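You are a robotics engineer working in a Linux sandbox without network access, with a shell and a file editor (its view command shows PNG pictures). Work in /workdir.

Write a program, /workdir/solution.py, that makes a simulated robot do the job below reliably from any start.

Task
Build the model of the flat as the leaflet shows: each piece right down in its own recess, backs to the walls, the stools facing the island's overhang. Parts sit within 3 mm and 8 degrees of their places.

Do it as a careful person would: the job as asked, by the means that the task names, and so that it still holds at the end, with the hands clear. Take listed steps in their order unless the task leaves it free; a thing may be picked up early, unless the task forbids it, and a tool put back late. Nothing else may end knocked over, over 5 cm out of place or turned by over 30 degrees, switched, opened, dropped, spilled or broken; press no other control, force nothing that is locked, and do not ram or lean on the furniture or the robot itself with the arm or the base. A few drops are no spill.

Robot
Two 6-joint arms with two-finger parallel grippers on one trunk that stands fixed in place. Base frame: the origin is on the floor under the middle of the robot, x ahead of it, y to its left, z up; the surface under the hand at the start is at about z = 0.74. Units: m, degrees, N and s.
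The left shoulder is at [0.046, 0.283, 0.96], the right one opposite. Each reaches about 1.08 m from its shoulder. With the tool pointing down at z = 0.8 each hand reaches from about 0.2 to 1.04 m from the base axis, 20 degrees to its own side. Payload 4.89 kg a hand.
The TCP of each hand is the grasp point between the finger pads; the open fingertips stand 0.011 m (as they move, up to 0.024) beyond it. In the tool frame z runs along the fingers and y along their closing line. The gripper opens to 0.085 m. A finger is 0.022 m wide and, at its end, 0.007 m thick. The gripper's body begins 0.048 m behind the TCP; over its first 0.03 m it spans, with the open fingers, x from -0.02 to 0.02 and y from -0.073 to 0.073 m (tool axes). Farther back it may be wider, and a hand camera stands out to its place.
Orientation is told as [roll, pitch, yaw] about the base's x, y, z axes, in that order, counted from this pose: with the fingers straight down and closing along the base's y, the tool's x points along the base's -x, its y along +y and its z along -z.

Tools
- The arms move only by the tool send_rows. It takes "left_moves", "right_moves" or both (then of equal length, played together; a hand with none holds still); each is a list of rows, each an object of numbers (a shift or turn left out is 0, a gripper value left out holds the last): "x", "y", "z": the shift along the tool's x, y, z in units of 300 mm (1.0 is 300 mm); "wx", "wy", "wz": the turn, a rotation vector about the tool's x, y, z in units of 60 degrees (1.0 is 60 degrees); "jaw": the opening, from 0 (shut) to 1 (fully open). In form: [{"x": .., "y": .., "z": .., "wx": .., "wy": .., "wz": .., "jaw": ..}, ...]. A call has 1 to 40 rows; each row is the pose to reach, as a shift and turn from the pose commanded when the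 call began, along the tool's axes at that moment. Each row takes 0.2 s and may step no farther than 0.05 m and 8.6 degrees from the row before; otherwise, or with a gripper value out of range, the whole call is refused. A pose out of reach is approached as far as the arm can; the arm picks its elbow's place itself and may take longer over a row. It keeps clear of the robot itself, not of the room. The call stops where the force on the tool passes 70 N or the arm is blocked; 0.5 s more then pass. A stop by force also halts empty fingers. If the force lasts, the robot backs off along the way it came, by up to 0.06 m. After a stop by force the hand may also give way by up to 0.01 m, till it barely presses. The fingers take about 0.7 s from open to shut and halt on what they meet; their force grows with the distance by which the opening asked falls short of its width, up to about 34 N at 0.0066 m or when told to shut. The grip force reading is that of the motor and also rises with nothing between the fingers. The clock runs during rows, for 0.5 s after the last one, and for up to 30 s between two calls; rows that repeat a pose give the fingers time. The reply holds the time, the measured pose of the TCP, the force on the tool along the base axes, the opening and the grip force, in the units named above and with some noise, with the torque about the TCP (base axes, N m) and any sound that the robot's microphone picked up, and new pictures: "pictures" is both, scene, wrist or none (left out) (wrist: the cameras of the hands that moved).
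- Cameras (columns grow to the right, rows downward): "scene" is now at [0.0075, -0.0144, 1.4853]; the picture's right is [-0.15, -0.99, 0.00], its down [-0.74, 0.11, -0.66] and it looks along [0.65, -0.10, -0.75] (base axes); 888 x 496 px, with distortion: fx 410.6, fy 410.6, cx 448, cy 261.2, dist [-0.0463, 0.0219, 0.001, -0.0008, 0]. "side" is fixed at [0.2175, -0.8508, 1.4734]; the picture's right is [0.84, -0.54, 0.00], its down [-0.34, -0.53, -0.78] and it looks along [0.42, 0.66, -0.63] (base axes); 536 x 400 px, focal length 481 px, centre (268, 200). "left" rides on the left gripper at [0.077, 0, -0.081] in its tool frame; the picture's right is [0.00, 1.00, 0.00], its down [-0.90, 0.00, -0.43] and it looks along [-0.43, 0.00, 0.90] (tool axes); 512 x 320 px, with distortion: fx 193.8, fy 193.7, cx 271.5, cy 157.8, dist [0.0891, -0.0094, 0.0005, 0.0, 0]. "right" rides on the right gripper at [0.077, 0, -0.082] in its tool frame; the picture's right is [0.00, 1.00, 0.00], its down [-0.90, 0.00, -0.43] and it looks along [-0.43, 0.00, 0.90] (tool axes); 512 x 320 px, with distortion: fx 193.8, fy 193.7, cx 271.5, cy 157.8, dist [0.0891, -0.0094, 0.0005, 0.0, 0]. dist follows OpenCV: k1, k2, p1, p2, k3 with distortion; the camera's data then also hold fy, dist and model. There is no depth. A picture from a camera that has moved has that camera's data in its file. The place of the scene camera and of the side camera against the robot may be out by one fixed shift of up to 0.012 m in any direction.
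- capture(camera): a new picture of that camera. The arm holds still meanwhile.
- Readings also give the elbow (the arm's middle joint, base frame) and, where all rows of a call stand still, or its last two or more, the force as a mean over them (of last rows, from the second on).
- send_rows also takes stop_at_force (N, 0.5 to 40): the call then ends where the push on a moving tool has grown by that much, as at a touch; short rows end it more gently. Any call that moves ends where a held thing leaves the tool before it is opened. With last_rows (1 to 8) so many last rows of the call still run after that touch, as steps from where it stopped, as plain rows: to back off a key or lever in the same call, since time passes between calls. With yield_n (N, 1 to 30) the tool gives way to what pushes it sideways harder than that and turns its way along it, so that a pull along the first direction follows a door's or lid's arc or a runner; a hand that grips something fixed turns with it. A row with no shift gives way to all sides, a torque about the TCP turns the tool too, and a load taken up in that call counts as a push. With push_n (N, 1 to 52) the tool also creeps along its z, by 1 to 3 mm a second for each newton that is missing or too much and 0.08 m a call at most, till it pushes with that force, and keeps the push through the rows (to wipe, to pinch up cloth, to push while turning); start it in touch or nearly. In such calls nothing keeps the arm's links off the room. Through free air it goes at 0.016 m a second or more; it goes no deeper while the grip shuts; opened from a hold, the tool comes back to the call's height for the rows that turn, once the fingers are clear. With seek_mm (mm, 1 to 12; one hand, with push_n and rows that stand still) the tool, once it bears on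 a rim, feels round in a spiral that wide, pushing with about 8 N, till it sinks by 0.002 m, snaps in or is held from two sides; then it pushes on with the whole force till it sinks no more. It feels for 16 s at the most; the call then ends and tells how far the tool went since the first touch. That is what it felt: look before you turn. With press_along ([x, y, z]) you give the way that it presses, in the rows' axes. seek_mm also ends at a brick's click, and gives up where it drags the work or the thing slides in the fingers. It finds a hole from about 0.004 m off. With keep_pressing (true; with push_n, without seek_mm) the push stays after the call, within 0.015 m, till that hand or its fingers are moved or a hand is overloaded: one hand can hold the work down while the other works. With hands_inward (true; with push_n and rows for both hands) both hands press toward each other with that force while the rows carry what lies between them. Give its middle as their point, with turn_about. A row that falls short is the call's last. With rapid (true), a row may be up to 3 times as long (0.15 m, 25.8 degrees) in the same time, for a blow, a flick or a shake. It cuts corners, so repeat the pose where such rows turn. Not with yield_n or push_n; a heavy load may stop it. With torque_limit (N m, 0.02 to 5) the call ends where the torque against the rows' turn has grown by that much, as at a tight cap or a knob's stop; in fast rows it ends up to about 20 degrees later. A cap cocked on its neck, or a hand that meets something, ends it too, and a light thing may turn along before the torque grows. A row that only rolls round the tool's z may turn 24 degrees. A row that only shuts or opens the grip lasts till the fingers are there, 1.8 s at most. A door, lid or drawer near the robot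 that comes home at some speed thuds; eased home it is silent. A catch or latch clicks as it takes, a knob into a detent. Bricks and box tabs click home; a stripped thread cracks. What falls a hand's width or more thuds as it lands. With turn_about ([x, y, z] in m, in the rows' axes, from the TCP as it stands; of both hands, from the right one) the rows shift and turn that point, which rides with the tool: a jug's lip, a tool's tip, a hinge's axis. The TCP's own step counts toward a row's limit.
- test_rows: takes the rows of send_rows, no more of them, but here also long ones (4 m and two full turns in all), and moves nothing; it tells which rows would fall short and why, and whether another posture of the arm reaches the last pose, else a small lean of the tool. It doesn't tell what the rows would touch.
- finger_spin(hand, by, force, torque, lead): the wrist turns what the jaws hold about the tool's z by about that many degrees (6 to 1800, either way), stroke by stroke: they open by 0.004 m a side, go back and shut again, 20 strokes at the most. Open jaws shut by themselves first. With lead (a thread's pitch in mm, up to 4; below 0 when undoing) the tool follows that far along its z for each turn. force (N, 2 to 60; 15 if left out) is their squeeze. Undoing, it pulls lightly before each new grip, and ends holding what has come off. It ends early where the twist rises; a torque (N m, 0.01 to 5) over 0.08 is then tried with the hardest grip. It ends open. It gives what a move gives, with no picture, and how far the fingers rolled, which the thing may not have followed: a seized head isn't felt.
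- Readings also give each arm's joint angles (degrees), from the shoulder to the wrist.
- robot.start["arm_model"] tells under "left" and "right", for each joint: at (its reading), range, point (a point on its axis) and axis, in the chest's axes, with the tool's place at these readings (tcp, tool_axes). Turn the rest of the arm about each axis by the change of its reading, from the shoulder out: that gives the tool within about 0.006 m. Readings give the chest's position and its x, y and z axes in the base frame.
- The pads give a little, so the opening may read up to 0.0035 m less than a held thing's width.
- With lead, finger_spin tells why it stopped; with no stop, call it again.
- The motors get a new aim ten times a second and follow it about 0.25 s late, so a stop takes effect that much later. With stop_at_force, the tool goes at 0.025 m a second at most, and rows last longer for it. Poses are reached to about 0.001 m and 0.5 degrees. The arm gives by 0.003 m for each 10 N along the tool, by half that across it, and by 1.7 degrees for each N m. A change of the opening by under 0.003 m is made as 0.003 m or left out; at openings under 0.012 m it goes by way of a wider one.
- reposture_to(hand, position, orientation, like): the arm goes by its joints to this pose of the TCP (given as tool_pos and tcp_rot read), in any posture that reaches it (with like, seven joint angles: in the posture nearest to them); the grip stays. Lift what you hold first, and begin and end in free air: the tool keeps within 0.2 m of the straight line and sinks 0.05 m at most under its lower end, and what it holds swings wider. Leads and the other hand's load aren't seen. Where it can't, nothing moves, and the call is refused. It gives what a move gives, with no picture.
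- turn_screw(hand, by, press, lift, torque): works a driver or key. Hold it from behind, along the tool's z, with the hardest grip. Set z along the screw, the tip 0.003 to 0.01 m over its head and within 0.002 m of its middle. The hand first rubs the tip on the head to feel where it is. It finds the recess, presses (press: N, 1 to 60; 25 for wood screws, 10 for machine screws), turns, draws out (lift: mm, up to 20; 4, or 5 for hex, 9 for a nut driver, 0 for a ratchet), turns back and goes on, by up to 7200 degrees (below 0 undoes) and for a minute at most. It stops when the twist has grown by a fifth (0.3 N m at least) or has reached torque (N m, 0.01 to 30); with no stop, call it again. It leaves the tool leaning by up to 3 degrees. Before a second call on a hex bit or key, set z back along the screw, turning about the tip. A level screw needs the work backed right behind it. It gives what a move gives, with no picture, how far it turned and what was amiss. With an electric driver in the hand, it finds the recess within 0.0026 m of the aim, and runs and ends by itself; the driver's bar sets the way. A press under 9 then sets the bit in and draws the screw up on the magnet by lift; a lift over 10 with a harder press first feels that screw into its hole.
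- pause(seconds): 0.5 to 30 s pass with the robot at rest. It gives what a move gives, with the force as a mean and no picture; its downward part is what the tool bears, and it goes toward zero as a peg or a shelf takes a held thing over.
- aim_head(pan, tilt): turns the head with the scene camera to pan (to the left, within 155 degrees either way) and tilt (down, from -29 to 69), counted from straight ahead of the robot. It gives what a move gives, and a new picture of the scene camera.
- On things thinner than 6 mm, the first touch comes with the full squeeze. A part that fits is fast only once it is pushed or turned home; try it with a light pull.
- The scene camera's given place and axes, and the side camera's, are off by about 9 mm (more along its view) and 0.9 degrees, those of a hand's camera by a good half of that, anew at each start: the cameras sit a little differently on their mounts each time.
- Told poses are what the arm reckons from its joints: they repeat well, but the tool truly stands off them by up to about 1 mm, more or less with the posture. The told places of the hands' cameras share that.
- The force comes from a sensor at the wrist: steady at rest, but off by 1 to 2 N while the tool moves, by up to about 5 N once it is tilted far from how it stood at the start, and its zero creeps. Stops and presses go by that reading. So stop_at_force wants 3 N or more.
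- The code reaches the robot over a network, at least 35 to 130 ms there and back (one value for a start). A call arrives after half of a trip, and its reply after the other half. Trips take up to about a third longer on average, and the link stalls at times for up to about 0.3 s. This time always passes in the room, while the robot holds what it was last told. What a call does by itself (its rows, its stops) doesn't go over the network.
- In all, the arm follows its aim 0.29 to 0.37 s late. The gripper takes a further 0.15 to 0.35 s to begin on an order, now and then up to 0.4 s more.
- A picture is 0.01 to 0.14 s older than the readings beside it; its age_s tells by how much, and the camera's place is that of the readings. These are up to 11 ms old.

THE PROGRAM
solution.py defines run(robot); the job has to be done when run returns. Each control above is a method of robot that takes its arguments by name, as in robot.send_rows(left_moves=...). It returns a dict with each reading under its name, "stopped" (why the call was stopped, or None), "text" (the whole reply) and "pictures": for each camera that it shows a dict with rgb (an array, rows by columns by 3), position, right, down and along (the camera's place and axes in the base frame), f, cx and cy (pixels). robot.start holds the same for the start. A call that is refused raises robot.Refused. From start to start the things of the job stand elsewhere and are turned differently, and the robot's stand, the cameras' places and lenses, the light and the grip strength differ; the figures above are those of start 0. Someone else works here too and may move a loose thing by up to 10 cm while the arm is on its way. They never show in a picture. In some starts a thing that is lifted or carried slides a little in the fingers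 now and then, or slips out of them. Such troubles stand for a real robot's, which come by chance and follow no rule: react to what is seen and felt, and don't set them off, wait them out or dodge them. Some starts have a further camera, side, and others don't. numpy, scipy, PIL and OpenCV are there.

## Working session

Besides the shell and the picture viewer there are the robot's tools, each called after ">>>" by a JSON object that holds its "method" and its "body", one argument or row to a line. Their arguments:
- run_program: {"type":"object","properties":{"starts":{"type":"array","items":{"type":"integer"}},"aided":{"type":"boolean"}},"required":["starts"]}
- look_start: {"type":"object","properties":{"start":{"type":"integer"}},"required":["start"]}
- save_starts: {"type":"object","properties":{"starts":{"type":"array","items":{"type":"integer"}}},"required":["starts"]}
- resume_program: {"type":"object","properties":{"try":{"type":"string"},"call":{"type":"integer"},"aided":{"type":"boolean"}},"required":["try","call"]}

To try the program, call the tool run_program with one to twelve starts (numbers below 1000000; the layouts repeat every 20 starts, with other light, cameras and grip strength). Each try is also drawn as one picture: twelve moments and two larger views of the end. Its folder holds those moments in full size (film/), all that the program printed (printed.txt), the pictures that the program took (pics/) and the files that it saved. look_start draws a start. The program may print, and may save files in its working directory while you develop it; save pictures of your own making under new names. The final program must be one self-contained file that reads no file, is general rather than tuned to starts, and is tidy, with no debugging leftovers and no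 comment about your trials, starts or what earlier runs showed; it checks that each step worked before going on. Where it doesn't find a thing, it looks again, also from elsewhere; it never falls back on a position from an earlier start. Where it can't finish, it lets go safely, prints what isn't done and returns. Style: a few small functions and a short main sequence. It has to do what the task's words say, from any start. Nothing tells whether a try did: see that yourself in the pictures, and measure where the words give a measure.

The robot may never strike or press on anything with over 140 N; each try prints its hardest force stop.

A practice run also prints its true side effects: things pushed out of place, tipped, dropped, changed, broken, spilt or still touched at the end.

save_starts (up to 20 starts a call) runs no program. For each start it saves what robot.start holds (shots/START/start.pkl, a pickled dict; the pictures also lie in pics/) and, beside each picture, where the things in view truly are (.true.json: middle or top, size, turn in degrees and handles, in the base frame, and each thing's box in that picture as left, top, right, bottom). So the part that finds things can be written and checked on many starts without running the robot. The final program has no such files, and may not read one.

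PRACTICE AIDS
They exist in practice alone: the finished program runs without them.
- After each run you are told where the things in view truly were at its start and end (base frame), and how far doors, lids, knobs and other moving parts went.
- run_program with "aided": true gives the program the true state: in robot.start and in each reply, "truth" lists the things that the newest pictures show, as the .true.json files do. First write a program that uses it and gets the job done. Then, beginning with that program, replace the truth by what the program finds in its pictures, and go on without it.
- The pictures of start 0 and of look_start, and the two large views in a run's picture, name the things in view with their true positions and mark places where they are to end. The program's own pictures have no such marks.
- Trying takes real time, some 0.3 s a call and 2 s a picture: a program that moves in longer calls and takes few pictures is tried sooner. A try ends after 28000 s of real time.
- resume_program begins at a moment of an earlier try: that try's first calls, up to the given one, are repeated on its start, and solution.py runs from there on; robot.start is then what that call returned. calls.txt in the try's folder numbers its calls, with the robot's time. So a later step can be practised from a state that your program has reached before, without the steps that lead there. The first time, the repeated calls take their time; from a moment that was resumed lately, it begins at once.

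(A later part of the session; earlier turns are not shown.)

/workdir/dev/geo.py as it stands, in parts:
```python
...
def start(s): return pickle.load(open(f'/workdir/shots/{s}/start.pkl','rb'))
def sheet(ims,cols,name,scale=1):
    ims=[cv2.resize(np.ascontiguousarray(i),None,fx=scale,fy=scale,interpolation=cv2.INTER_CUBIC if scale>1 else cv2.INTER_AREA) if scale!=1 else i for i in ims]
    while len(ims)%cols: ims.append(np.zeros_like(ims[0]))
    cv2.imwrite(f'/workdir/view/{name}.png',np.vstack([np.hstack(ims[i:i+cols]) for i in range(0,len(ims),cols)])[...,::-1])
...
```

```bash
cd /workdir; cat > dev/explore_lib.py <<'EOF'
import numpy as np, cv2, pickle, time
from scipy.spatial.transform import Rotation as Rot
R0=np.diag([-1.,1,-1])
def rot(r=0,p=0,y=0): return Rot.from_euler('xyz',[r,p,y],degrees=True).as_matrix()@R0
CAM=np.array([0.077,0,-0.081]);ALONG=np.array([-0.43,0,0.903])
class Rig:
    def __init__(s,robot):
        s.r=robot; s.last=robot.start; s.log=[]
        s.cmd={h:np.r_[s.last[h+'_tool_pos'],s.last[h+'_tcp_rot']] for h in('left','right')}
    def pose(s,h): return np.array(s.last[h+'_tool_pos']),rot(*s.last[h+'_tcp_rot'])
    def go(s,h,pos,rpy,jaw=None,step=0.045,hold=1,quiet=False,**kw):
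        a=s.cmd[h];b=np.r_[pos,rpy]
        if abs(b[5]-a[5])>160:
            m=(a+b)/2;s.go(h,m[:3],m[3:],jaw,step,0,True);a=s.cmd[h]
        Ra=rot(*a[3:])
        n=int(max(1,np.ceil(np.linalg.norm((b-a)[:3])/step),np.ceil(np.linalg.norm((b-a)[3:])/8)))
        rows=[]
        for i in list(range(1,n+1))+[n]*hold:
            q=a+(b-a)*i/n
            d=Ra.T@(q-a)[:3]/0.3;w=Rot.from_matrix(Ra.T@rot(*q[3:])).as_rotvec(degrees=True)/60
            r=dict(x=d[0],y=d[1],z=d[2],wx=w[0],wy=w[1],wz=w[2])
            if jaw is not None: r['jaw']=jaw
            rows.append({k:float(v) for k,v in r.items()})
        s.last=s.r.send_rows(**{h+'_moves':rows},**kw);s.cmd[h]=b
        p,Rn=s.pose(h)
        if not quiet: print(h,'go',np.round(b,4),'err',np.round((p-pos)*1000,1),np.round(Rot.from_matrix(Rn@rot(*rpy).T).as_rotvec(degrees=True),2),s.last['stopped'],'t',s.last['time'])
        return s.last
    def view(s,h,target,yaw,pitch,dist,tag):
        R=rot(0,pitch,yaw)
        s.go(h,np.array(target)-R@ALONG*dist-R@CAM,[0,pitch,yaw],hold=2); s.snap(h,tag)
    def snap(s,cam,tag):
        d=dict(s.last); c=s.r.capture(camera=cam); d.update(c)
        s.log.append((tag,cam,d))
        return d['pictures'][cam]
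    def save(s,name): pickle.dump(s.log,open(name,'wb'))
def truth(robot):
    T={}
    for t in robot.start['truth']['things'] if isinstance(robot.start['truth'],dict) else robot.start['truth']:
        T.setdefault(t['name'],t)
    return T
EOF
cat dev/explore_lib.py > solution.py; cat >> solution.py <<'EOF'
np.set_printoptions(suppress=True,linewidth=200)
def run(robot):
    g=Rig(robot);T=truth(robot)
    b=np.array(T['model base']['centre']);b[2]=0.762
    park=dict(left=[0.4,0.6,1.1],right=[0.4,-0.6,1.1])
    g.go('left',park['left'],[0,0,0])
    for h,names in [('right',['model fridge unit','model hob unit','model island','model stool']),('left',['model sofa','model tv unit','large model table','small model table'])]:
        for yaw in [-120,-40,40,120]:
            g.view(h,b,yaw,10,0.27,'base')
        for n in names:
            c=np.array(T[n]['centre']);c[2]=0.77
            g.go(h,[c[0],c[1],0.93],[0,0,0])
            for yaw in [-135,-90,-45,0,45,90,135]:
                g.view(h,c,yaw,-25,0.17,n)
            g.view(h,c,135,25,0.17,n)
            g.view(h,c,0,25,0.17,n)
            g.go(h,[c[0],c[1],0.93],[0,0,0])
        c=np.array(T['model window wall' if h=='right' else 'cream model wall']['centre']);c[2]=0.80
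        g.go(h,[c[0],c[1],0.98],[0,0,0])
        for yaw in [-135,-90,-45,0,45,90,135]:
            g.view(h,c,yaw,-5,0.22,'rack')
        g.view(h,c,0,25,0.22,'rack')
        g.go(h,park[h],[0,0,0])
    g.save('parts.pkl')
    h='right';p=np.array([0.6,-0.2,0.9])
    g.go(h,p,[0,0,0])
    for k in range(4): g.go(h,p,[0,0,0])
    for st in [0.0001,0.0003,0.001,0.003]:
        for k in range(6):
            p[0]+=st;g.go(h,p,[0,0,0])
    for k in range(6):
        p[2]-=0.005;g.go(h,p,[0,0,0])
    for k in range(6):
        g.go(h,p,[0,0,0.1*k])
EOF
```

```text
(no output)
```

>>> {"method": "run_program", "body": {
  "starts": [13],
  "aided": true
}}

```text
start 13: the program ran to its end; ended at 287 s after 254 calls; force stops 3, the hardest at 71 N; side effects: none; picture: runs/006_start13/film.png
truly, at the start (base frame, m): model base middle [0.563, -0.089, 0.751], turned -90.0 degrees; model hob unit middle [0.342, -0.242, 0.761], turned 109.0 degrees; model fridge unit middle [0.424, -0.443, 0.772], turned -92.0 degrees; model island middle [0.363, -0.083, 0.768], turned 99.0 degrees; model stool middle [0.421, -0.143, 0.762], turned -118.0 degrees; model stool middle [0.416, -0.039, 0.762], turned -73.0 degrees; model tv unit middle [0.455, 0.333, 0.761], turned 31.0 degrees; model sofa middle [0.338, 0.31, 0.758], turned -53.0 degrees; large model table middle [0.396, 0.167, 0.752], turned -174.0 degrees; small model table middle [0.388, 0.006, 0.754], turned -87.0 degrees; model balcony wall middle [0.65, 0.291, 0.792], turned -86.0 degrees; model window wall middle [0.623, -0.434, 0.792], turned -80.0 degrees; panelled model wall middle [0.7, 0.294, 0.792], turned -86.0 degrees; blue model wall middle [0.55, 0.284, 0.792], turned -86.0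 degrees; marble model wall middle [0.573, -0.443, 0.792], turned -80.0 degrees; cream model wall middle [0.6, 0.287, 0.792], turned -86.0 degrees
truly, at the end (base frame, m): model base middle [0.563, -0.089, 0.751], turned -90.0 degrees; model hob unit middle [0.342, -0.242, 0.761], turned 109.0 degrees; model fridge unit middle [0.424, -0.443, 0.772], turned -92.0 degrees; model island middle [0.363, -0.083, 0.768], turned 99.0 degrees; model stool middle [0.421, -0.143, 0.762], turned -118.0 degrees; model stool middle [0.416, -0.039, 0.762], turned -73.0 degrees; model tv unit middle [0.455, 0.333, 0.761], turned 31.0 degrees; model sofa middle [0.338, 0.31, 0.758], turned -53.0 degrees; large model table middle [0.396, 0.167, 0.752], turned -174.0 degrees; small model table middle [0.388, 0.006, 0.754], turned -87.0 degrees; model balcony wall middle [0.65, 0.291, 0.792], turned -86.0 degrees; model window wall middle [0.621, -0.42, 0.792], turned -76.0 degrees; panelled model wall middle [0.7, 0.294, 0.792], turned -86.0 degrees; blue model wall middle [0.55, 0.284, 0.792], turned -86.0 degrees; marble model wall middle [0.573, -0.432, 0.792], turned -76.0 degrees; cream model wall middle [0.6, 0.287, 0.792], turned -86.0 degrees
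 [ 108.5 -362.7 -118.3] [-11.76 -14.88   5.26] None t 266.4
right go [ 0.6074 -0.2     0.9     0.      0.      0.    ] err [ 108.6 -362.8 -117.3] [-11.76 -14.88   5.26] None t 267.5
right go [ 0.6084 -0.2     0.9     0.      0.      0.    ] err [ 108.4 -362.  -117.2] [-11.76 -14.88   5.26] None t 268.5
right go [ 0.6114 -0.2     0.9     0.      0.      0.    ] err [ 109.  -362.  -116.7] [-11.76 -14.88   5.26] None t 269.5
right go [ 0.6144 -0.2     0.9     0.      0.      0.    ] err [ 108.8 -361.2 -116.5] [-11.76 -14.88   5.26] None t 270.6
right go [ 0.6174 -0.2     0.9     0.      0.      0.    ] err [ 108.2 -361.3 -115.4] [-11.76 -14.88   5.26] None t 271.6
right go [ 0.6204 -0.2     0.9     0.      0.      0.    ] err [ 108.4 -360.6 -114.3] [-11.76 -14.88   5.26] None t 272.6
right go [ 0.6234 -0.2     0.9     0.      0.      0.    ] err [ 108.3 -360.8 -114.3] [-11.76 -14.88   5.26] None t 273.6
right go [ 0.6264 -0.2     0.9     0.      0.      0.    ] err [ 108.7 -359.8 -113.3] [-11.76 -14.88   5.26] None t 274.7
right go [ 0.6264 -0.2     0.895   0.      0.      0.    ] err [ 109.5 -360.9 -112.5] [-11.76 -14.88   5.26] None t 275.7
right go [ 0.6264 -0.2     0.89    0.      0.      0.    ] err [ 110.7 -362.1 -112. ] [-11.76 -14.88   5.26] None t 276.7
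right go [ 0.6264 -0.2     0.885   0.      0.      0.    ] err [ 112.  -363.2 -112.2] [-11.76 -14.88   5.26] None t 277.8
right go [ 0.6264 -0.2     0.88    0.      0.      0.    ] err [ 113.5 -364.3 -112. ] [-11.76 -14.88   5.26] None t 278.8
right go [ 0.6264 -0.2     0.875   0.      0.      0.    ] err [ 114.6 -364.4 -110.1] [-11.66 -14.79   5.39] None t 279.8
right go [ 0.6264 -0.2     0.87    0.      0.      0.    ] err [ 116.3 -364.2 -106.8] [-10.96 -14.85   5.46] None t 280.9
right go [ 0.6264 -0.2     0.87    0.      0.      0.    ] err [ 116.3 -364.4 -106.8] [-10.87 -14.84   5.38] None t 281.9
right go [ 0.6264 -0.2     0.87    0.      0.      0.1   ] err [ 116.3 -364.4 -106.8] [-10.86 -14.84   5.28] None t 282.9
right go [ 0.6264 -0.2     0.87    0.      0.      0.2   ] err [ 116.3 -364.4 -106.8] [-10.84 -14.85   5.18] None t 283.9
right go [ 0.6264 -0.2     0.87    0.      0.      0.3   ] err [ 116.3 -364.4 -106.8] [-10.83 -14.86   5.08] None t 285.0
right go [ 0.6264 -0.2     0.87    0.      0.      0.4   ] err [ 116.3 -364.4 -106.8] [-10.82 -14.87   4.98] None t 286.0
right go [ 0.6264 -0.2     0.87    0.      0.      0.5   ] err [ 116.7 -363.8 -106.8] [-10.93 -14.95   5.45] None t 287.0
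```

```bash
cd /workdir; cat runs/006_start13/printed.txt | cut -c1-200 | awk 'NR<=62' | sed 's/  */ /g'
```

```text
left go [0.4 0.6 1.1 0. 0. 0. ] err [ 0. 0. -0.6] [-0.1 -0. 0.1] None t 2.0
right go [ 0.5681 -0.0801 0.9291 0. 10. -120. ] err [-0. 0.6 -0.3] [-0.05 -0.09 -0.02] None t 6.3
right go [ 0.5552 -0.0824 0.9291 0. 10. -40. ] err [-0.4 0.4 -0.4] [-0.27 -0.17 0.02] None t 9.3
right go [ 0.5552 -0.0956 0.9291 0. 10. 40. ] err [-0.5 0.1 -0.4] [0.09 0.2 0.07] None t 12.4
right go [ 0.5681 -0.0979 0.9291 0. 10. 120. ] err [0.1 0.3 0.1] [-0. -0. -0.1] None t 15.5
right go [ 0.424 -0.443 0.93 0. 0. 0. ] err [-0.7 0.4 0.3] [ 0. 0.1 -0.3] None t 19.6
right go [ 0.4432 -0.4238 0.8374 0. -25. -135. ] err [-0.3 -0.4 0.3] [ 0.12 0.26 -0.03] None t 24.2
right go [ 0.424 -0.4159 0.8374 0. -25. -90. ] err [-0.2 -0.1 0.3] [-0.3 0.09 -0.04] None t 26.5
right go [ 0.4048 -0.4238 0.8374 0. -25. -45. ] err [0.3 0.4 0.4] [0.14 0.14 0.1 ] None t 28.8
right go [ 0.3969 -0.443 0.8374 0. -25. 0. ] err [ 6.2 15.7 0.5] [ 0.08 -0.35 -37.51] None t 29.9
right go [ 0.4048 -0.4622 0.8374 0. -25. 45. ] err [-1.7 35. 0.4] [ 0.21 -0.21 -82.61] None t 30.7
right go [ 0.424 -0.4701 0.8374 0. -25. 90. ] err [-20.9 42.9 0.5] [ 0.31 -0.12 -127.61] None t 31.6
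right go [ 0.4432 -0.4622 0.8374 0. -25. 135. ] err [-40.1 35. 0.5] [ 0.41 0.01 -172.61] None t 32.5
right go [ 0.3998 -0.4188 0.8341 0. 25. 135. ] err [ 52.1 -45. 0.5] [ 0.09 0.1 -172.44] None t 35.0
right go [ 0.4582 -0.443 0.8341 0. 25. 0. ] err [-58.1 -7. 0. ] [ 0.13 0.03 -152. ] None t 38.6
right go [ 0.424 -0.443 0.93 0. 0. 0. ] err [5.6 9.3 0.6] [ 0.26 -0.5 -152.1 ] None t 40.3
right go [ 0.342 -0.242 0.93 0. 0. 0. ] err [ 254.5 -331.8 0.7] [ 0.2 -0.23 -152.2 ] None t 42.1
right go [ 0.3612 -0.2228 0.8374 0. -25. -135. ] err [ 231.4 -362.3 55.9] [ 2.67 -15.68 -71.01] None t 44.4
right go [ 0.342 -0.2149 0.8374 0. -25. -90. ] err [ 252.3 -349.7 54.2] [ 3. -15.87 -70.79] None t 46.6
right go [ 0.3228 -0.2228 0.8374 0. -25. -45. ] err [ 258.1 -326.3 49.1] [ 2.91 -15.91 -70.96] None t 48.9
right go [ 0.3149 -0.242 0.8374 0. -25. 0. ] err [ 245.7 -306.4 44.5] [ 3.07 -15.9 -71.03] None t 51.2
right go [ 0.3228 -0.2612 0.8374 0. -25. 45. ] err [ 223.3 -300.5 41.7] [ 2.89 -15.96 -70.8 ] None t 53.6
right go [ 0.342 -0.2691 0.8374 0. -25. 90. ] err [ 202. -313.6 43.9] [ 2.7 -15.95 -71.03] None t 55.9
right go [ 0.3612 -0.2612 0.8374 0. -25. 135. ] err [ 196.2 -336.3 49. ] [ 2.78 -15.87 -70.62] None t 58.2
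right go [ 0.3178 -0.2178 0.8341 0. 25. 135. ] err [ 267.6 -325.4 49. ] [ 2.72 -16.01 -70.79] None t 60.6
right go [ 0.3762 -0.242 0.8341 0. 25. 0. ] err [ 204.4 -364.2 54.9] [ 2.97 -16.05 -70.85] None t 65.1
right go [ 0.342 -0.242 0.93 0. 0. 0. ] err [ 205.2 -321.2 46. ] [ 3. -15.91 -70.95] None t 66.8
right go [ 0.363 -0.083 0.93 0. 0. 0. ] err [ 338.1 -447.1 79.2] [ 2.99 -15.76 -70.87] None t 68.4
right go [ 0.3822 -0.0638 0.8374 0. -25. -135. ] err [ 360.1 -487.5 95.6] [ 2.36 -17.35 -60.27] None t 72.5
right go [ 0.363 -0.0559 0.8374 0. -25. -90. ] err [ 377.3 -475.4 92.8] [ 2.23 -17.4 -60.25] None t 74.7
right go [ 0.3438 -0.0638 0.8374 0. -25. -45. ] err [ 380.2 -455.1 86.7] [ 2.4 -17.26 -60.31] None t 77.0
right go [ 0.3359 -0.083 0.8374 0. -25. 0. ] err [ 368.9 -438.4 81.8] [ 2.46 -17.59 -60.21] None t 79.3
right go [ 0.3438 -0.1022 0.8374 0. -25. 45. ] err [ 348. -435.7 80.3] [ 2.33 -17.84 -60.49] None t 81.6
right go [ 0.363 -0.1101 0.8374 0. -25. 90. ] err [ 331.1 -448. 83.1] [ 2.61 -17.72 -60.28] None t 83.8
right go [ 0.3822 -0.1022 0.8374 0. -25. 135. ] err [ 327.5 -469. 88.8] [ 2.52 -17.37 -60.49] None t 86.1
right go [ 0.3388 -0.0588 0.8341 0. 25. 135. ] err [ 388.7 -453.3 86.2] [ 2.35 -17.74 -60.25] None t 88.6
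right go [ 0.3972 -0.083 0.8341 0. 25. 0. ] err [ 336.5 -491.7 95.6] [ 2.22 -17.55 -60.31] None t 93.1
right go [ 0.363 -0.083 0.93 0. 0. 0. ] err [ 329.3 -451.6 83.8] [ 2.4 -17.82 -60.55] None t 94.8
right go [ 0.421 -0.143 0.93 0. 0. 0. ] err [ 246.9 -471.1 86.1] [ 2.51 -17.64 -60.58] None t 96.0
right go [ 0.4402 -0.1238 0.8374 0. -25. -135. ] err [ 277.7 -507.5 98. ] [ 2.47 -17.44 -60.4 ] None t 100.7
right go [ 0.421 -0.1159 0.8374 0. -25. -90. ] err [ 295.2 -495.2 94.8] [ 2.08 -17.57 -60.47] None t 102.9
right go [ 0.4018 -0.1238 0.8374 0. -25. -45. ] err [ 298.2 -474.8 89.4] [ 2.44 -17.54 -60.26] None t 105.2
right go [ 0.3939 -0.143 0.8374 0. -25. 0. ] err [ 286.4 -458.6 84. ] [ 2.27 -17.57 -60.21] None t 107.5
right go [ 0.4018 -0.1622 0.8374 0. -25. 45. ] err [ 265.9 -455.3 82. ] [ 2.19 -17.66 -60.55] None t 109.8
right go [ 0.421 -0.1701 0.8374 0. -25. 90. ] err [ 248.5 -467.8 85.1] [ 2.53 -17.88 -60.37] None t 112.0
right go [ 0.4402 -0.1622 0.8374 0. -25. 135. ] err [ 244.8 -488. 90.8] [ 2.63 -17.54 -60.27] None t 114.3
right go [ 0.3968 -0.1188 0.8341 0. 25. 135. ] err [ 306.6 -473. 88.7] [ 2.32 -17.46 -60.3 ] None t 116.8
right go [ 0.4552 -0.143 0.8341 0. 25. 0. ] err [ 254.4 -511.3 98. ] [ 2.4 -17.41 -60.37] None t 121.3
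right go [ 0.421 -0.143 0.93 0. 0. 0. ] err [ 246.9 -470.9 85.8] [ 2.61 -17.54 -60.3 ] None t 123.0
right go [ 0.623 -0.434 0.98 0. 0. 0. ] err [-123.4 -493.6 77.4] [ 2.61 -17.54 -60.3 ] None t 125.5
right go [ 0.6426 -0.4144 0.9157 0. -5. -135. ] err [ -96.6 -518.8 98.3] [ -1.33 -19.42 -59.95] None t 130.0
right go [ 0.623 -0.4062 0.9157 0. -5. -90. ] err [ -82.8 -514.6 84.9] [ 2.54 -17.55 -60.31] None t 132.2
right go [ 0.6034 -0.4144 0.9157 0. -5. -45. ] err [ -78.6 -493.5 79.1] [ 2.28 -17.69 -60.36] None t 134.5
right go [ 0.5952 -0.434 0.9157 0. -5. 0. ] err [ -91.1 -477. 74.1] [ 2.41 -17.53 -60.34] None t 136.8
right go [ 0.6034 -0.4536 0.9157 0. -5. 45. ] err [-113. -472.5 74.1] [ 1.59 -17.91 -61.01] None t 139.1
right go [ 0.623 -0.4618 0.9157 0. -5. 90. ] err [-131.7 -466.6 74.6] [ 8.28 -17.64 -101.93] stopped in row 3 (right hand): the force on the tool passed its limit at 70 N (the readi
right go [ 0.6426 -0.4536 0.9157 0. -5. 135. ] err [-151.8 -486.1 83.5] [ 7.21 -22.64 -102.11] None t 142.3
right go [ 0.6568 -0.434 0.9141 0. 25. 0. ] err [-146.4 -500.2 87.2] [-11.56 -36.42 5.71] stopped in row 7 (right hand): the force on the tool passed its limit at 71 N (the readings
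right go [ 0.4 -0.6 1.1 0. 0. 0. ] err [ 90.5 -335.4 -95.8] [-12.59 -14.52 6. ] stopped in row 3 (right hand): the force on the tool passed its limit at 70 N (the readings are from after th
left go [ 0.5681 -0.0801 0.9291 0. 10. -120. ] err [ 0.7 0.2 -0.5] [-0.14 -0.04 0.18] None t 149.9
left go [ 0.5552 -0.0824 0.9291 0. 10. -40. ] err [1.1 0.2 0.1] [ 0.01 -0.14 -0.02] None t 153.0
left go [ 0.5552 -0.0956 0.9291 0. 10. 40. ] err [ 1. 0.4 -0. ] [0.08 0.06 0.18] None t 156.0
```

View /workdir/runs/006_start13/film.png

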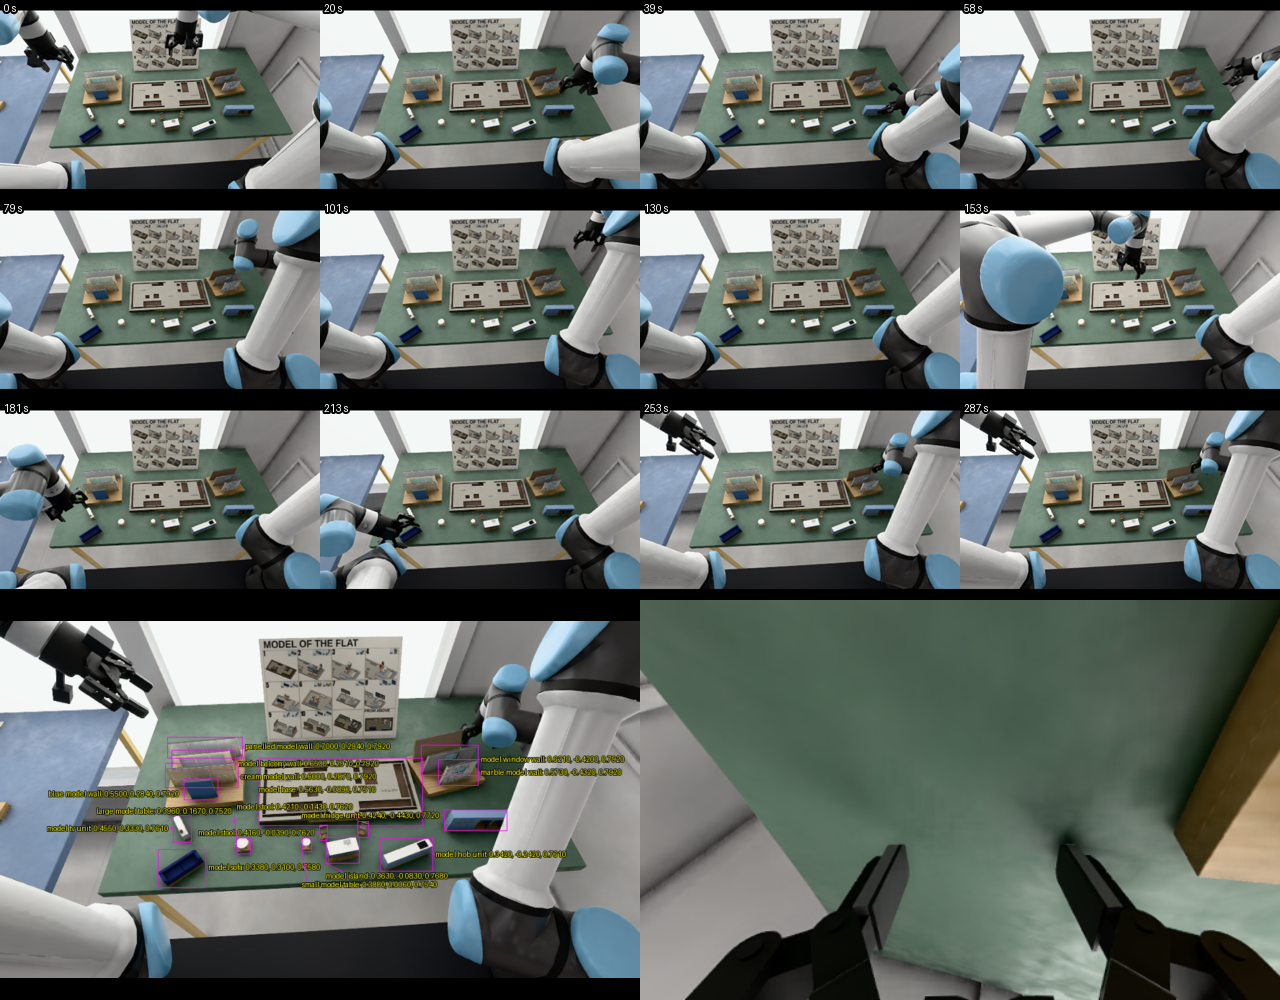

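```bash
cd /workdir; cat runs/006_start13/printed.txt | cut -c1-200 | awk 'NR>62 && NR<=130' | sed 's/  */ /g' | awk -F'err' '{print $2}' | cut -c1-60 | paste - - -; cd dev; python3 -c "
from geo import *
L=pickle.load(open('../runs/006_start13/parts.pkl','rb'))
ims=[d['pictures'][c]['rgb'][70:250,171:371] for t,c,d in L if c=='left' and t not in('base','rack')]
sheet(ims,9,'a',1.1)
"
```

```text
 [ 1.3 0.5 -0. ] [-0.14 0.03 0.28] None t 159.1	 [ 0.5 -0.9 -0.7] [-0.2 -0. 0.1] None t 163.2	 [ 0.7 0.1 -0.3] [-0.01 0.13 -0.04] None t 167.8
 [ 0.6 0.1 -0.2] [-0.2 0.09 -0.14] None t 170.1	 [12.9 5.1 -0.3] [ -0.27 0.05 -28.18] None t 171.4	 [20.7 24.2 -0.4] [ -0.28 -0.06 -73.28] None t 172.2
 [12.8 43.4 -0.4] [ -0.27 -0.18 -118.28] None t 173.1	 [-6.4 51.3 -0.4] [ -0.22 -0.32 -163.28] None t 174.0	 [-25.6 43.4 -0.4] [ 0.07 0.36 151.71] None t 174.8
 [ 35.8 -58.9 -0.1] [ -0.46 0.04 151.57] None t 177.3	 [-43.2 -9.5 0.3] [ 0. 0. -141.2] None t 179.8	 [17.5 11.6 0. ] [ 0.09 -0.25 -140.8 ] None t 181.4
 [-176.2 -102.6 0.2] [ 0.21 -0.2 -140.8 ] None t 182.9	 [-196.2 -132.7 58.4] [ 4.8 -15.61 -55.44] None t 184.9	 [-180.5 -121.1 55.9] [ 5.06 -15.43 -55.17] None t 187.2
 [-172.4 -106.3 52.7] [ 7.51 -15.03 -72.72] None t 188.9	 [-164.4 -87.1 52.8] [ 14.22 -12.37 -117.44] None t 189.7	 [-172.3 -67.9 52.8] [ 21.38 -7.15 -161.9 ] None t 190.6
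 [-191.5 -60. 52.8] [-21.33 -1.49 150.46] None t 191.5	 [-210.7 -67.9 52.8] [-16.28 -8.12 105.94] None t 192.3	 [-173.2 -122.8 54.5] [-21.83 35.46 97.42] None t 193.4
 [-231.7 -98.8 54.3] [ -26.06 -36.15 -118.83] None t 194.3	 [-190.1 -78.6 -26.1] [ -6.82 -24.9 -119.63] None t 195.4	 [-131.2 87.5 -26.1] [ -6.82 -24.9 -119.63] None t 196.2
 [-146.6 50.3 44.4] [ -9.25 -24.34 -21.97] None t 198.0	 [-133.4 49.1 40.2] [ -3.88 -26.34 -45.54] None t 199.5	 [-114.2 57. 40.2] [ 7.01 -27.97 -89.74] None t 200.4
 [-106.3 76.2 40.2] [ 19.72 -26.57 -133.57] None t 201.3	 [-114.2 95.4 40.2] [-34.35 20.58 174.04] None t 202.1	 [-133.4 103.3 40.2] [-32.38 4.8 130.77] None t 203.0
 [-152.6 95.4 40.2] [-27.78 -6.96 86.91] None t 203.9	 [-109.2 52. 43.5] [-24.36 46.01 72.1 ] None t 204.8	 [-167.6 76.2 43.5] [ -40.75 -49.25 -136.65] None t 205.7
 [-122.6 86.8 -45.6] [ -15.15 -39.91 -138.06] None t 206.5	 [-115.8 248.1 -46.5] [ -14.99 -39.88 -138.01] None t 207.3	 [-134.8 227.3 45.3] [-16. -19.06 -2.91] None t 208.2
 [-117.8 221.4 44.6] [ -8.95 -23.74 -39.92] None t 209.3	 [-98.6 229.3 44.6] [ 0.88 -27.27 -84.11] None t 210.1	 [-90.7 248.5 44.6] [ 12.81 -28.3 -128.08] None t 211.0
 [-98.6 267.7 44.6] [ 27.6 -25.87 -171.55] None t 211.9	 [-117.8 275.6 44.6] [-30.05 11.32 136.7 ] None t 212.8	 [-137. 267.7 44.6] [-27.85 -0.9 92.8 ] None t 213.7
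 [-93.9 223.4 47.8] [-27.27 51.74 75.91] None t 214.6	 [-151.3 247. 46.5] [ -44.18 -54.27 -130.49] None t 215.5	 [-115.1 248.2 -48.4] [ -15.16 -42.66 -131.97] None t 216.4
 [-297.4 -290.1 145.3] [ -14.85 -42.57 -132.19] None t 218.8	 [-317.6 -344. 189.4] [-28.39 -27.47 -74.53] None t 221.4	 [-293.6 -334.5 177.6] [-28.29 -27.31 -74.48] None t 223.7
 [-286.4 -313.2 166.5] [-28.56 -27.18 -74.37] None t 226.0	 [-298.7 -290.5 162.9] [-28.5 -27.27 -74.56] None t 228.3	 [-324.6 -281.7 169.2] [-28.37 -27.3 -74.26] None t 230.5
 [-348. -289.8 181.5] [-28.44 -27.14 -74.57] None t 232.8	 [-355.9 -311.8 192.8] [-28.28 -27.18 -74.52] None t 235.1	 [-348.2 -339.7 199.6] [-28.47 -26.97 -74.41] None t 239.8
 [ 134.5 -298.7 0.1] [-28.68 -27.36 -74.27] None t 242.8	 [ 109. -363.3 -119.6] [-11.59 -14.76 5.2 ] None t 245.9	 [ 109. -363.5 -119.4] [-11.67 -14.88 5.28] None t 246.9
 [ 109. -363.5 -119.3] [-11.76 -14.88 5.26] None t 247.9	 [ 109. -363.5 -119.3] [-11.76 -14.88 5.26] None t 249.0	 [ 109. -363.5 -119.3] [-11.76 -14.88 5.26] None t 250.0
 [ 108.9 -363.5 -119.3] [-11.76 -14.88 5.26] None t 251.0	 [ 108.8 -363.5 -119.3] [-11.76 -14.88 5.26] None t 252.1	 [ 108.7 -363.5 -119.3] [-11.76 -14.88 5.26] None t 253.1
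 [ 108.6 -363.5 -119.3] [-11.76 -14.88 5.26] None t 254.1	 [ 108.5 -363.5 -119.3] [-11.76 -14.88 5.26] None t 255.1	 [ 109.4 -363.4 -119.4] [-11.76 -14.88 5.26] None t 256.2
 [ 109.1 -363.4 -119.3] [-11.76 -14.88 5.26] None t 257.2	 [ 108.8 -363.4 -119.3] [-11.76 -14.88 5.26] None t 258.2	
```

View /workdir/view/a.png

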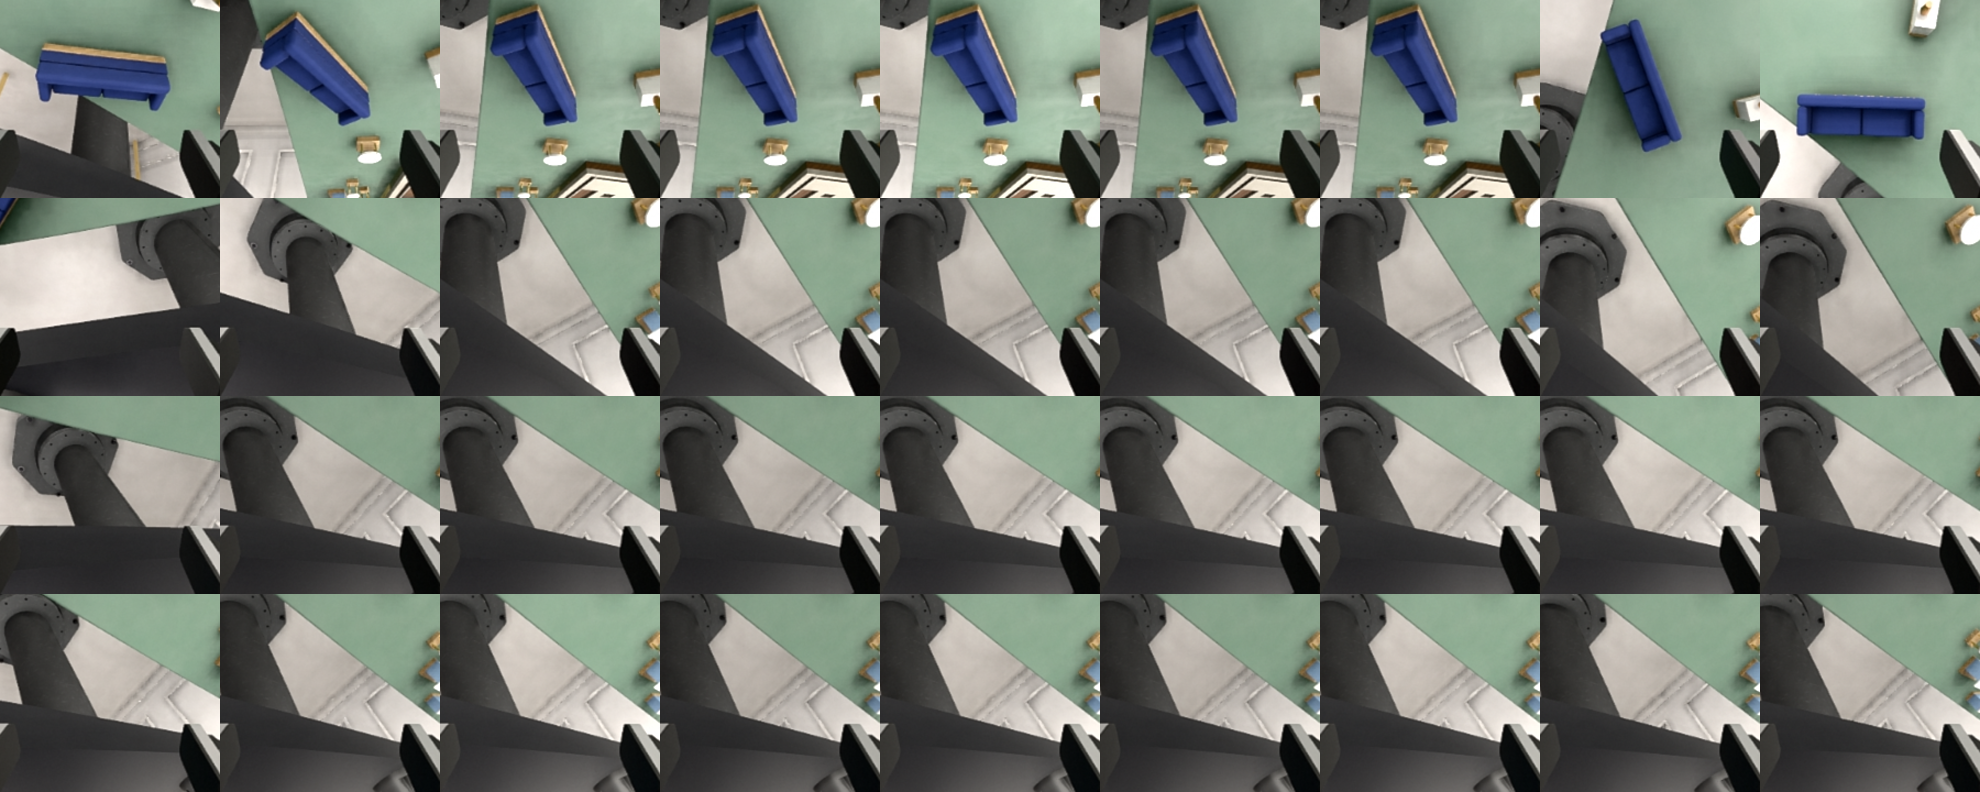

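```bash
cd /workdir; python3 - <<'EOF'
s=open('dev/explore_lib.py').read()
s=s.replace("""        s.last=s.r.send_rows(**{h+'_moves':rows},**kw);s.cmd[h]=b
        p,Rn=s.pose(h)
""","""        s.last=s.r.send_rows(**{h+'_moves':rows},**kw);s.cmd[h]=b
        p,Rn=s.pose(h)
        if np.linalg.norm(p-pos)>0.003 or Rot.from_matrix(Rn@rot(*rpy).T).magnitude()>0.02:
            s.cmd[h]=np.r_[p,s.last[h+'_tcp_rot']];print('SHORT',s.last[h+'_joint angles'],[l for l in s.last['text'].split('\\n') if l.split(':')[0] not in s.r.start])
""")
open('dev/explore_lib.py','w').write(s)
EOF
cat dev/explore_lib.py > solution.py; cat >> solution.py <<'EOF'
np.set_printoptions(suppress=True,linewidth=200)
def run(robot):
    g=Rig(robot);T=truth(robot)
    b=np.array(T['model base']['centre']);b[2]=0.762
    park=dict(left=[0.45,0.55,1.1],right=[0.45,-0.55,1.1])
    g.go('left',park['left'],[0,0,0])
    print(robot.test_rows(right_moves=[dict(x=-3.0)]))
    print(robot.test_rows(right_moves=[dict(x=0.1),dict(x=0.1,wz=3.5)]))
    for h,names in [('right',['model fridge unit','model hob unit','model island','model stool']),('left',['model sofa','model tv unit','large model table','small model table'])]:
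        for yaw in [-120,-40,40,120]:
            g.view(h,b,yaw,10,0.27,'base')
        for n in names:
            c=np.array(T[n]['centre']);c[2]=0.77
            g.go(h,[c[0],c[1],0.93],[0,0,0])
            for yaw in [-145,-90,-45,0,45,90,145]:
                g.view(h,c,yaw,-25 if abs(yaw)>50 or c[0]>0.47 else -12,0.17,n)
            g.view(h,c,135,25,0.17,n)
            g.view(h,c,0,25,0.17,n)
            g.go(h,[c[0],c[1],0.93],[0,0,0])
        c=np.array(T['model window wall' if h=='right' else 'cream model wall']['centre']);c[2]=0.80
        g.go(h,[c[0],c[1],0.98],[0,0,0])
        for yaw in [-145,-90,-45,0,45,90,145]:
            g.view(h,c,yaw,-5,0.22,'rack')
        g.view(h,c,0,25,0.22,'rack')
        g.go(h,park[h],[0,0,0])
    g.save('parts.pkl')
    h='right';p=np.array([0.6,-0.2,0.9])
    g.go(h,p,[0,0,0])
    for k in range(4): g.go(h,p,[0,0,0])
    for st in [0.0001,0.0003,0.001,0.003]:
        for k in range(8):
            p[0]+=st;g.go(h,p,[0,0,0])
    for k in range(8):
        p[2]-=0.005;g.go(h,p,[0,0,0])
    for k in range(12):
        g.go(h,p,[0,0,0.1*k])
    for k in range(6):
        p[2]-=0.005;g.go(h,p,[0,0,0],stop_at_force=5)
EOF
```

```text
(no output)
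```

>>> {"method": "run_program", "body": {
  "starts": [17],
  "aided": true
}}

```text
start 17: the program ran to its end; ended at 397 s after 278 calls; force stops 0; side effects: none; picture: runs/007_start17/film.png
truly, at the start (base frame, m): model base middle [0.695, -0.09, 0.751], turned -89.0 degrees; model hob unit middle [0.456, -0.478, 0.761], turned 91.0 degrees; model fridge unit middle [0.502, -0.231, 0.772], turned 137.0 degrees; model island middle [0.479, -0.123, 0.768], turned -8.0 degrees; model stool middle [0.437, -0.061, 0.762], turned 81.0 degrees; model stool middle [0.541, 0.082, 0.762], turned -8.0 degrees; model tv unit middle [0.524, 0.322, 0.761], turned -96.0 degrees; model sofa middle [0.532, 0.18, 0.758], turned 126.0 degrees; large model table middle [0.496, 0.033, 0.752], turned 11.0 degrees; small model table middle [0.447, 0.299, 0.754], turned -177.0 degrees; model balcony wall middle [0.762, 0.272, 0.792], turned -103.0 degrees; model window wall middle [0.601, -0.448, 0.792], turned -68.0 degrees; panelled model wall middle [0.811, 0.261, 0.792], turned -103.0 degrees; blue model wall middle [0.665, 0.293, 0.792], turned -103.0 degrees; marble model wall middle [0.555, -0.467, 0.792], turned -68.0 degrees; cream model wall middle [0.714, 0.282, 0.792], turned -103.0 degrees
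truly, at the end (base frame, m): model base middle [0.695, -0.09, 0.751], turned -89.0 degrees; model hob unit middle [0.456, -0.478, 0.761], turned 91.0 degrees; model fridge unit middle [0.502, -0.231, 0.772], turned 137.0 degrees; model island middle [0.532, -0.174, 0.768], turned -8.0 degrees; model stool middle [0.437, -0.061, 0.762], turned 81.0 degrees; model stool middle [0.541, 0.082, 0.762], turned -8.0 degrees; model tv unit middle [0.524, 0.322, 0.761], turned -96.0 degrees; model sofa middle [0.532, 0.18, 0.758], turned 126.0 degrees; large model table middle [0.496, 0.033, 0.752], turned 11.0 degrees; small model table middle [0.447, 0.299, 0.754], turned -177.0 degrees; model balcony wall middle [0.762, 0.272, 0.792], turned -103.0 degrees; model window wall middle [0.601, -0.448, 0.792], turned -68.0 degrees; panelled model wall middle [0.811, 0.261, 0.792], turned -103.0 degrees; blue model wall middle [0.665, 0.293, 0.792], turned -103.0 degrees; marble model wall middle [0.555, -0.467, 0.792], turned -68.0 degrees; cream model wall middle [0.714, 0.282, 0.792], turned -103.0 degrees
 -0.6  0.1] [0. 0. 0.] None t 373.1
right go [ 0.6352 -0.2     0.88    0.      0.      0.    ] err [ 0.2 -0.8 -0.4] [0. 0. 0.] None t 374.2
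right go [ 0.6352 -0.2     0.875   0.      0.      0.    ] err [ 0.2 -0.6  0.2] [0. 0. 0.] None t 375.2
right go [ 0.6352 -0.2     0.87    0.      0.      0.    ] err [ 0.2 -0.7  0.1] [0. 0. 0.] None t 376.2
right go [ 0.6352 -0.2     0.865   0.      0.      0.    ] err [ 0.4 -0.6 -0.2] [ 0.  -0.1  0. ] None t 377.3
right go [ 0.6352 -0.2     0.86    0.      0.      0.    ] err [ 0.1 -0.7  0. ] [0. 0. 0.] None t 378.3
right go [ 0.6352 -0.2     0.86    0.      0.      0.    ] err [ 0.1 -0.7  0.1] [ 0.  -0.1  0. ] None t 379.3
right go [ 0.6352 -0.2     0.86    0.      0.      0.1   ] err [ 0.1 -0.7  0.1] [ 0.  -0.1 -0.1] None t 380.4
right go [ 0.6352 -0.2     0.86    0.      0.      0.2   ] err [ 0.1 -0.7  0.1] [ 0.  -0.1 -0.2] None t 381.4
right go [ 0.6352 -0.2     0.86    0.      0.      0.3   ] err [ 0.1 -0.7  0.1] [ 0.   0.  -0.3] None t 382.4
right go [ 0.6352 -0.2     0.86    0.      0.      0.4   ] err [ 0.1 -0.7  0.1] [0.  0.  0.1] None t 383.5
right go [ 0.6352 -0.2     0.86    0.      0.      0.5   ] err [ 0.1 -0.7  0.1] [0. 0. 0.] None t 384.5
right go [ 0.6352 -0.2     0.86    0.      0.      0.6   ] err [ 0.1 -0.7  0.1] [ 0.   0.  -0.1] None t 385.5
right go [ 0.6352 -0.2     0.86    0.      0.      0.7   ] err [ 0.1 -0.7  0.1] [ 0.   0.  -0.2] None t 386.6
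right go [ 0.6352 -0.2     0.86    0.      0.      0.8   ] err [ 0.1 -0.7  0.1] [ 0.   0.  -0.3] None t 387.6
right go [ 0.6352 -0.2     0.86    0.      0.      0.9   ] err [ 0.1 -0.7  0.1] [0.  0.  0.1] None t 388.6
right go [ 0.6352 -0.2     0.86    0.      0.      1.    ] err [ 0.1 -0.7  0.1] [0. 0. 0.] None t 389.7
right go [ 0.6352 -0.2     0.86    0.      0.      1.1   ] err [ 0.1 -0.7  0.1] [ 0.   0.  -0.1] None t 390.7
right go [ 0.6352 -0.2     0.855   0.      0.      0.    ] err [ 0.1 -0.8 -0.4] [0. 0. 0.] None t 391.8
right go [ 0.6352 -0.2     0.85    0.      0.      0.    ] err [ 0.4 -0.6  0.2] [ 0.  -0.1  0. ] None t 392.8
right go [ 0.6352 -0.2     0.845   0.      0.      0.    ] err [ 0.4 -0.6 -0.2] [0. 0. 0.] None t 393.8
right go [ 0.6352 -0.2     0.84    0.      0.      0.    ] err [-0.5 -0.4  0.5] [ 0.  -0.1  0. ] None t 394.9
right go [ 0.6352 -0.2     0.835   0.      0.      0.    ] err [-0.6 -0.2  0.1] [0. 0. 0.] None t 395.9
right go [ 0.6352 -0.2     0.83    0.      0.      0.    ] err [-0.4 -0.3 -0.3] [0. 0. 0.] None t 396.9
```

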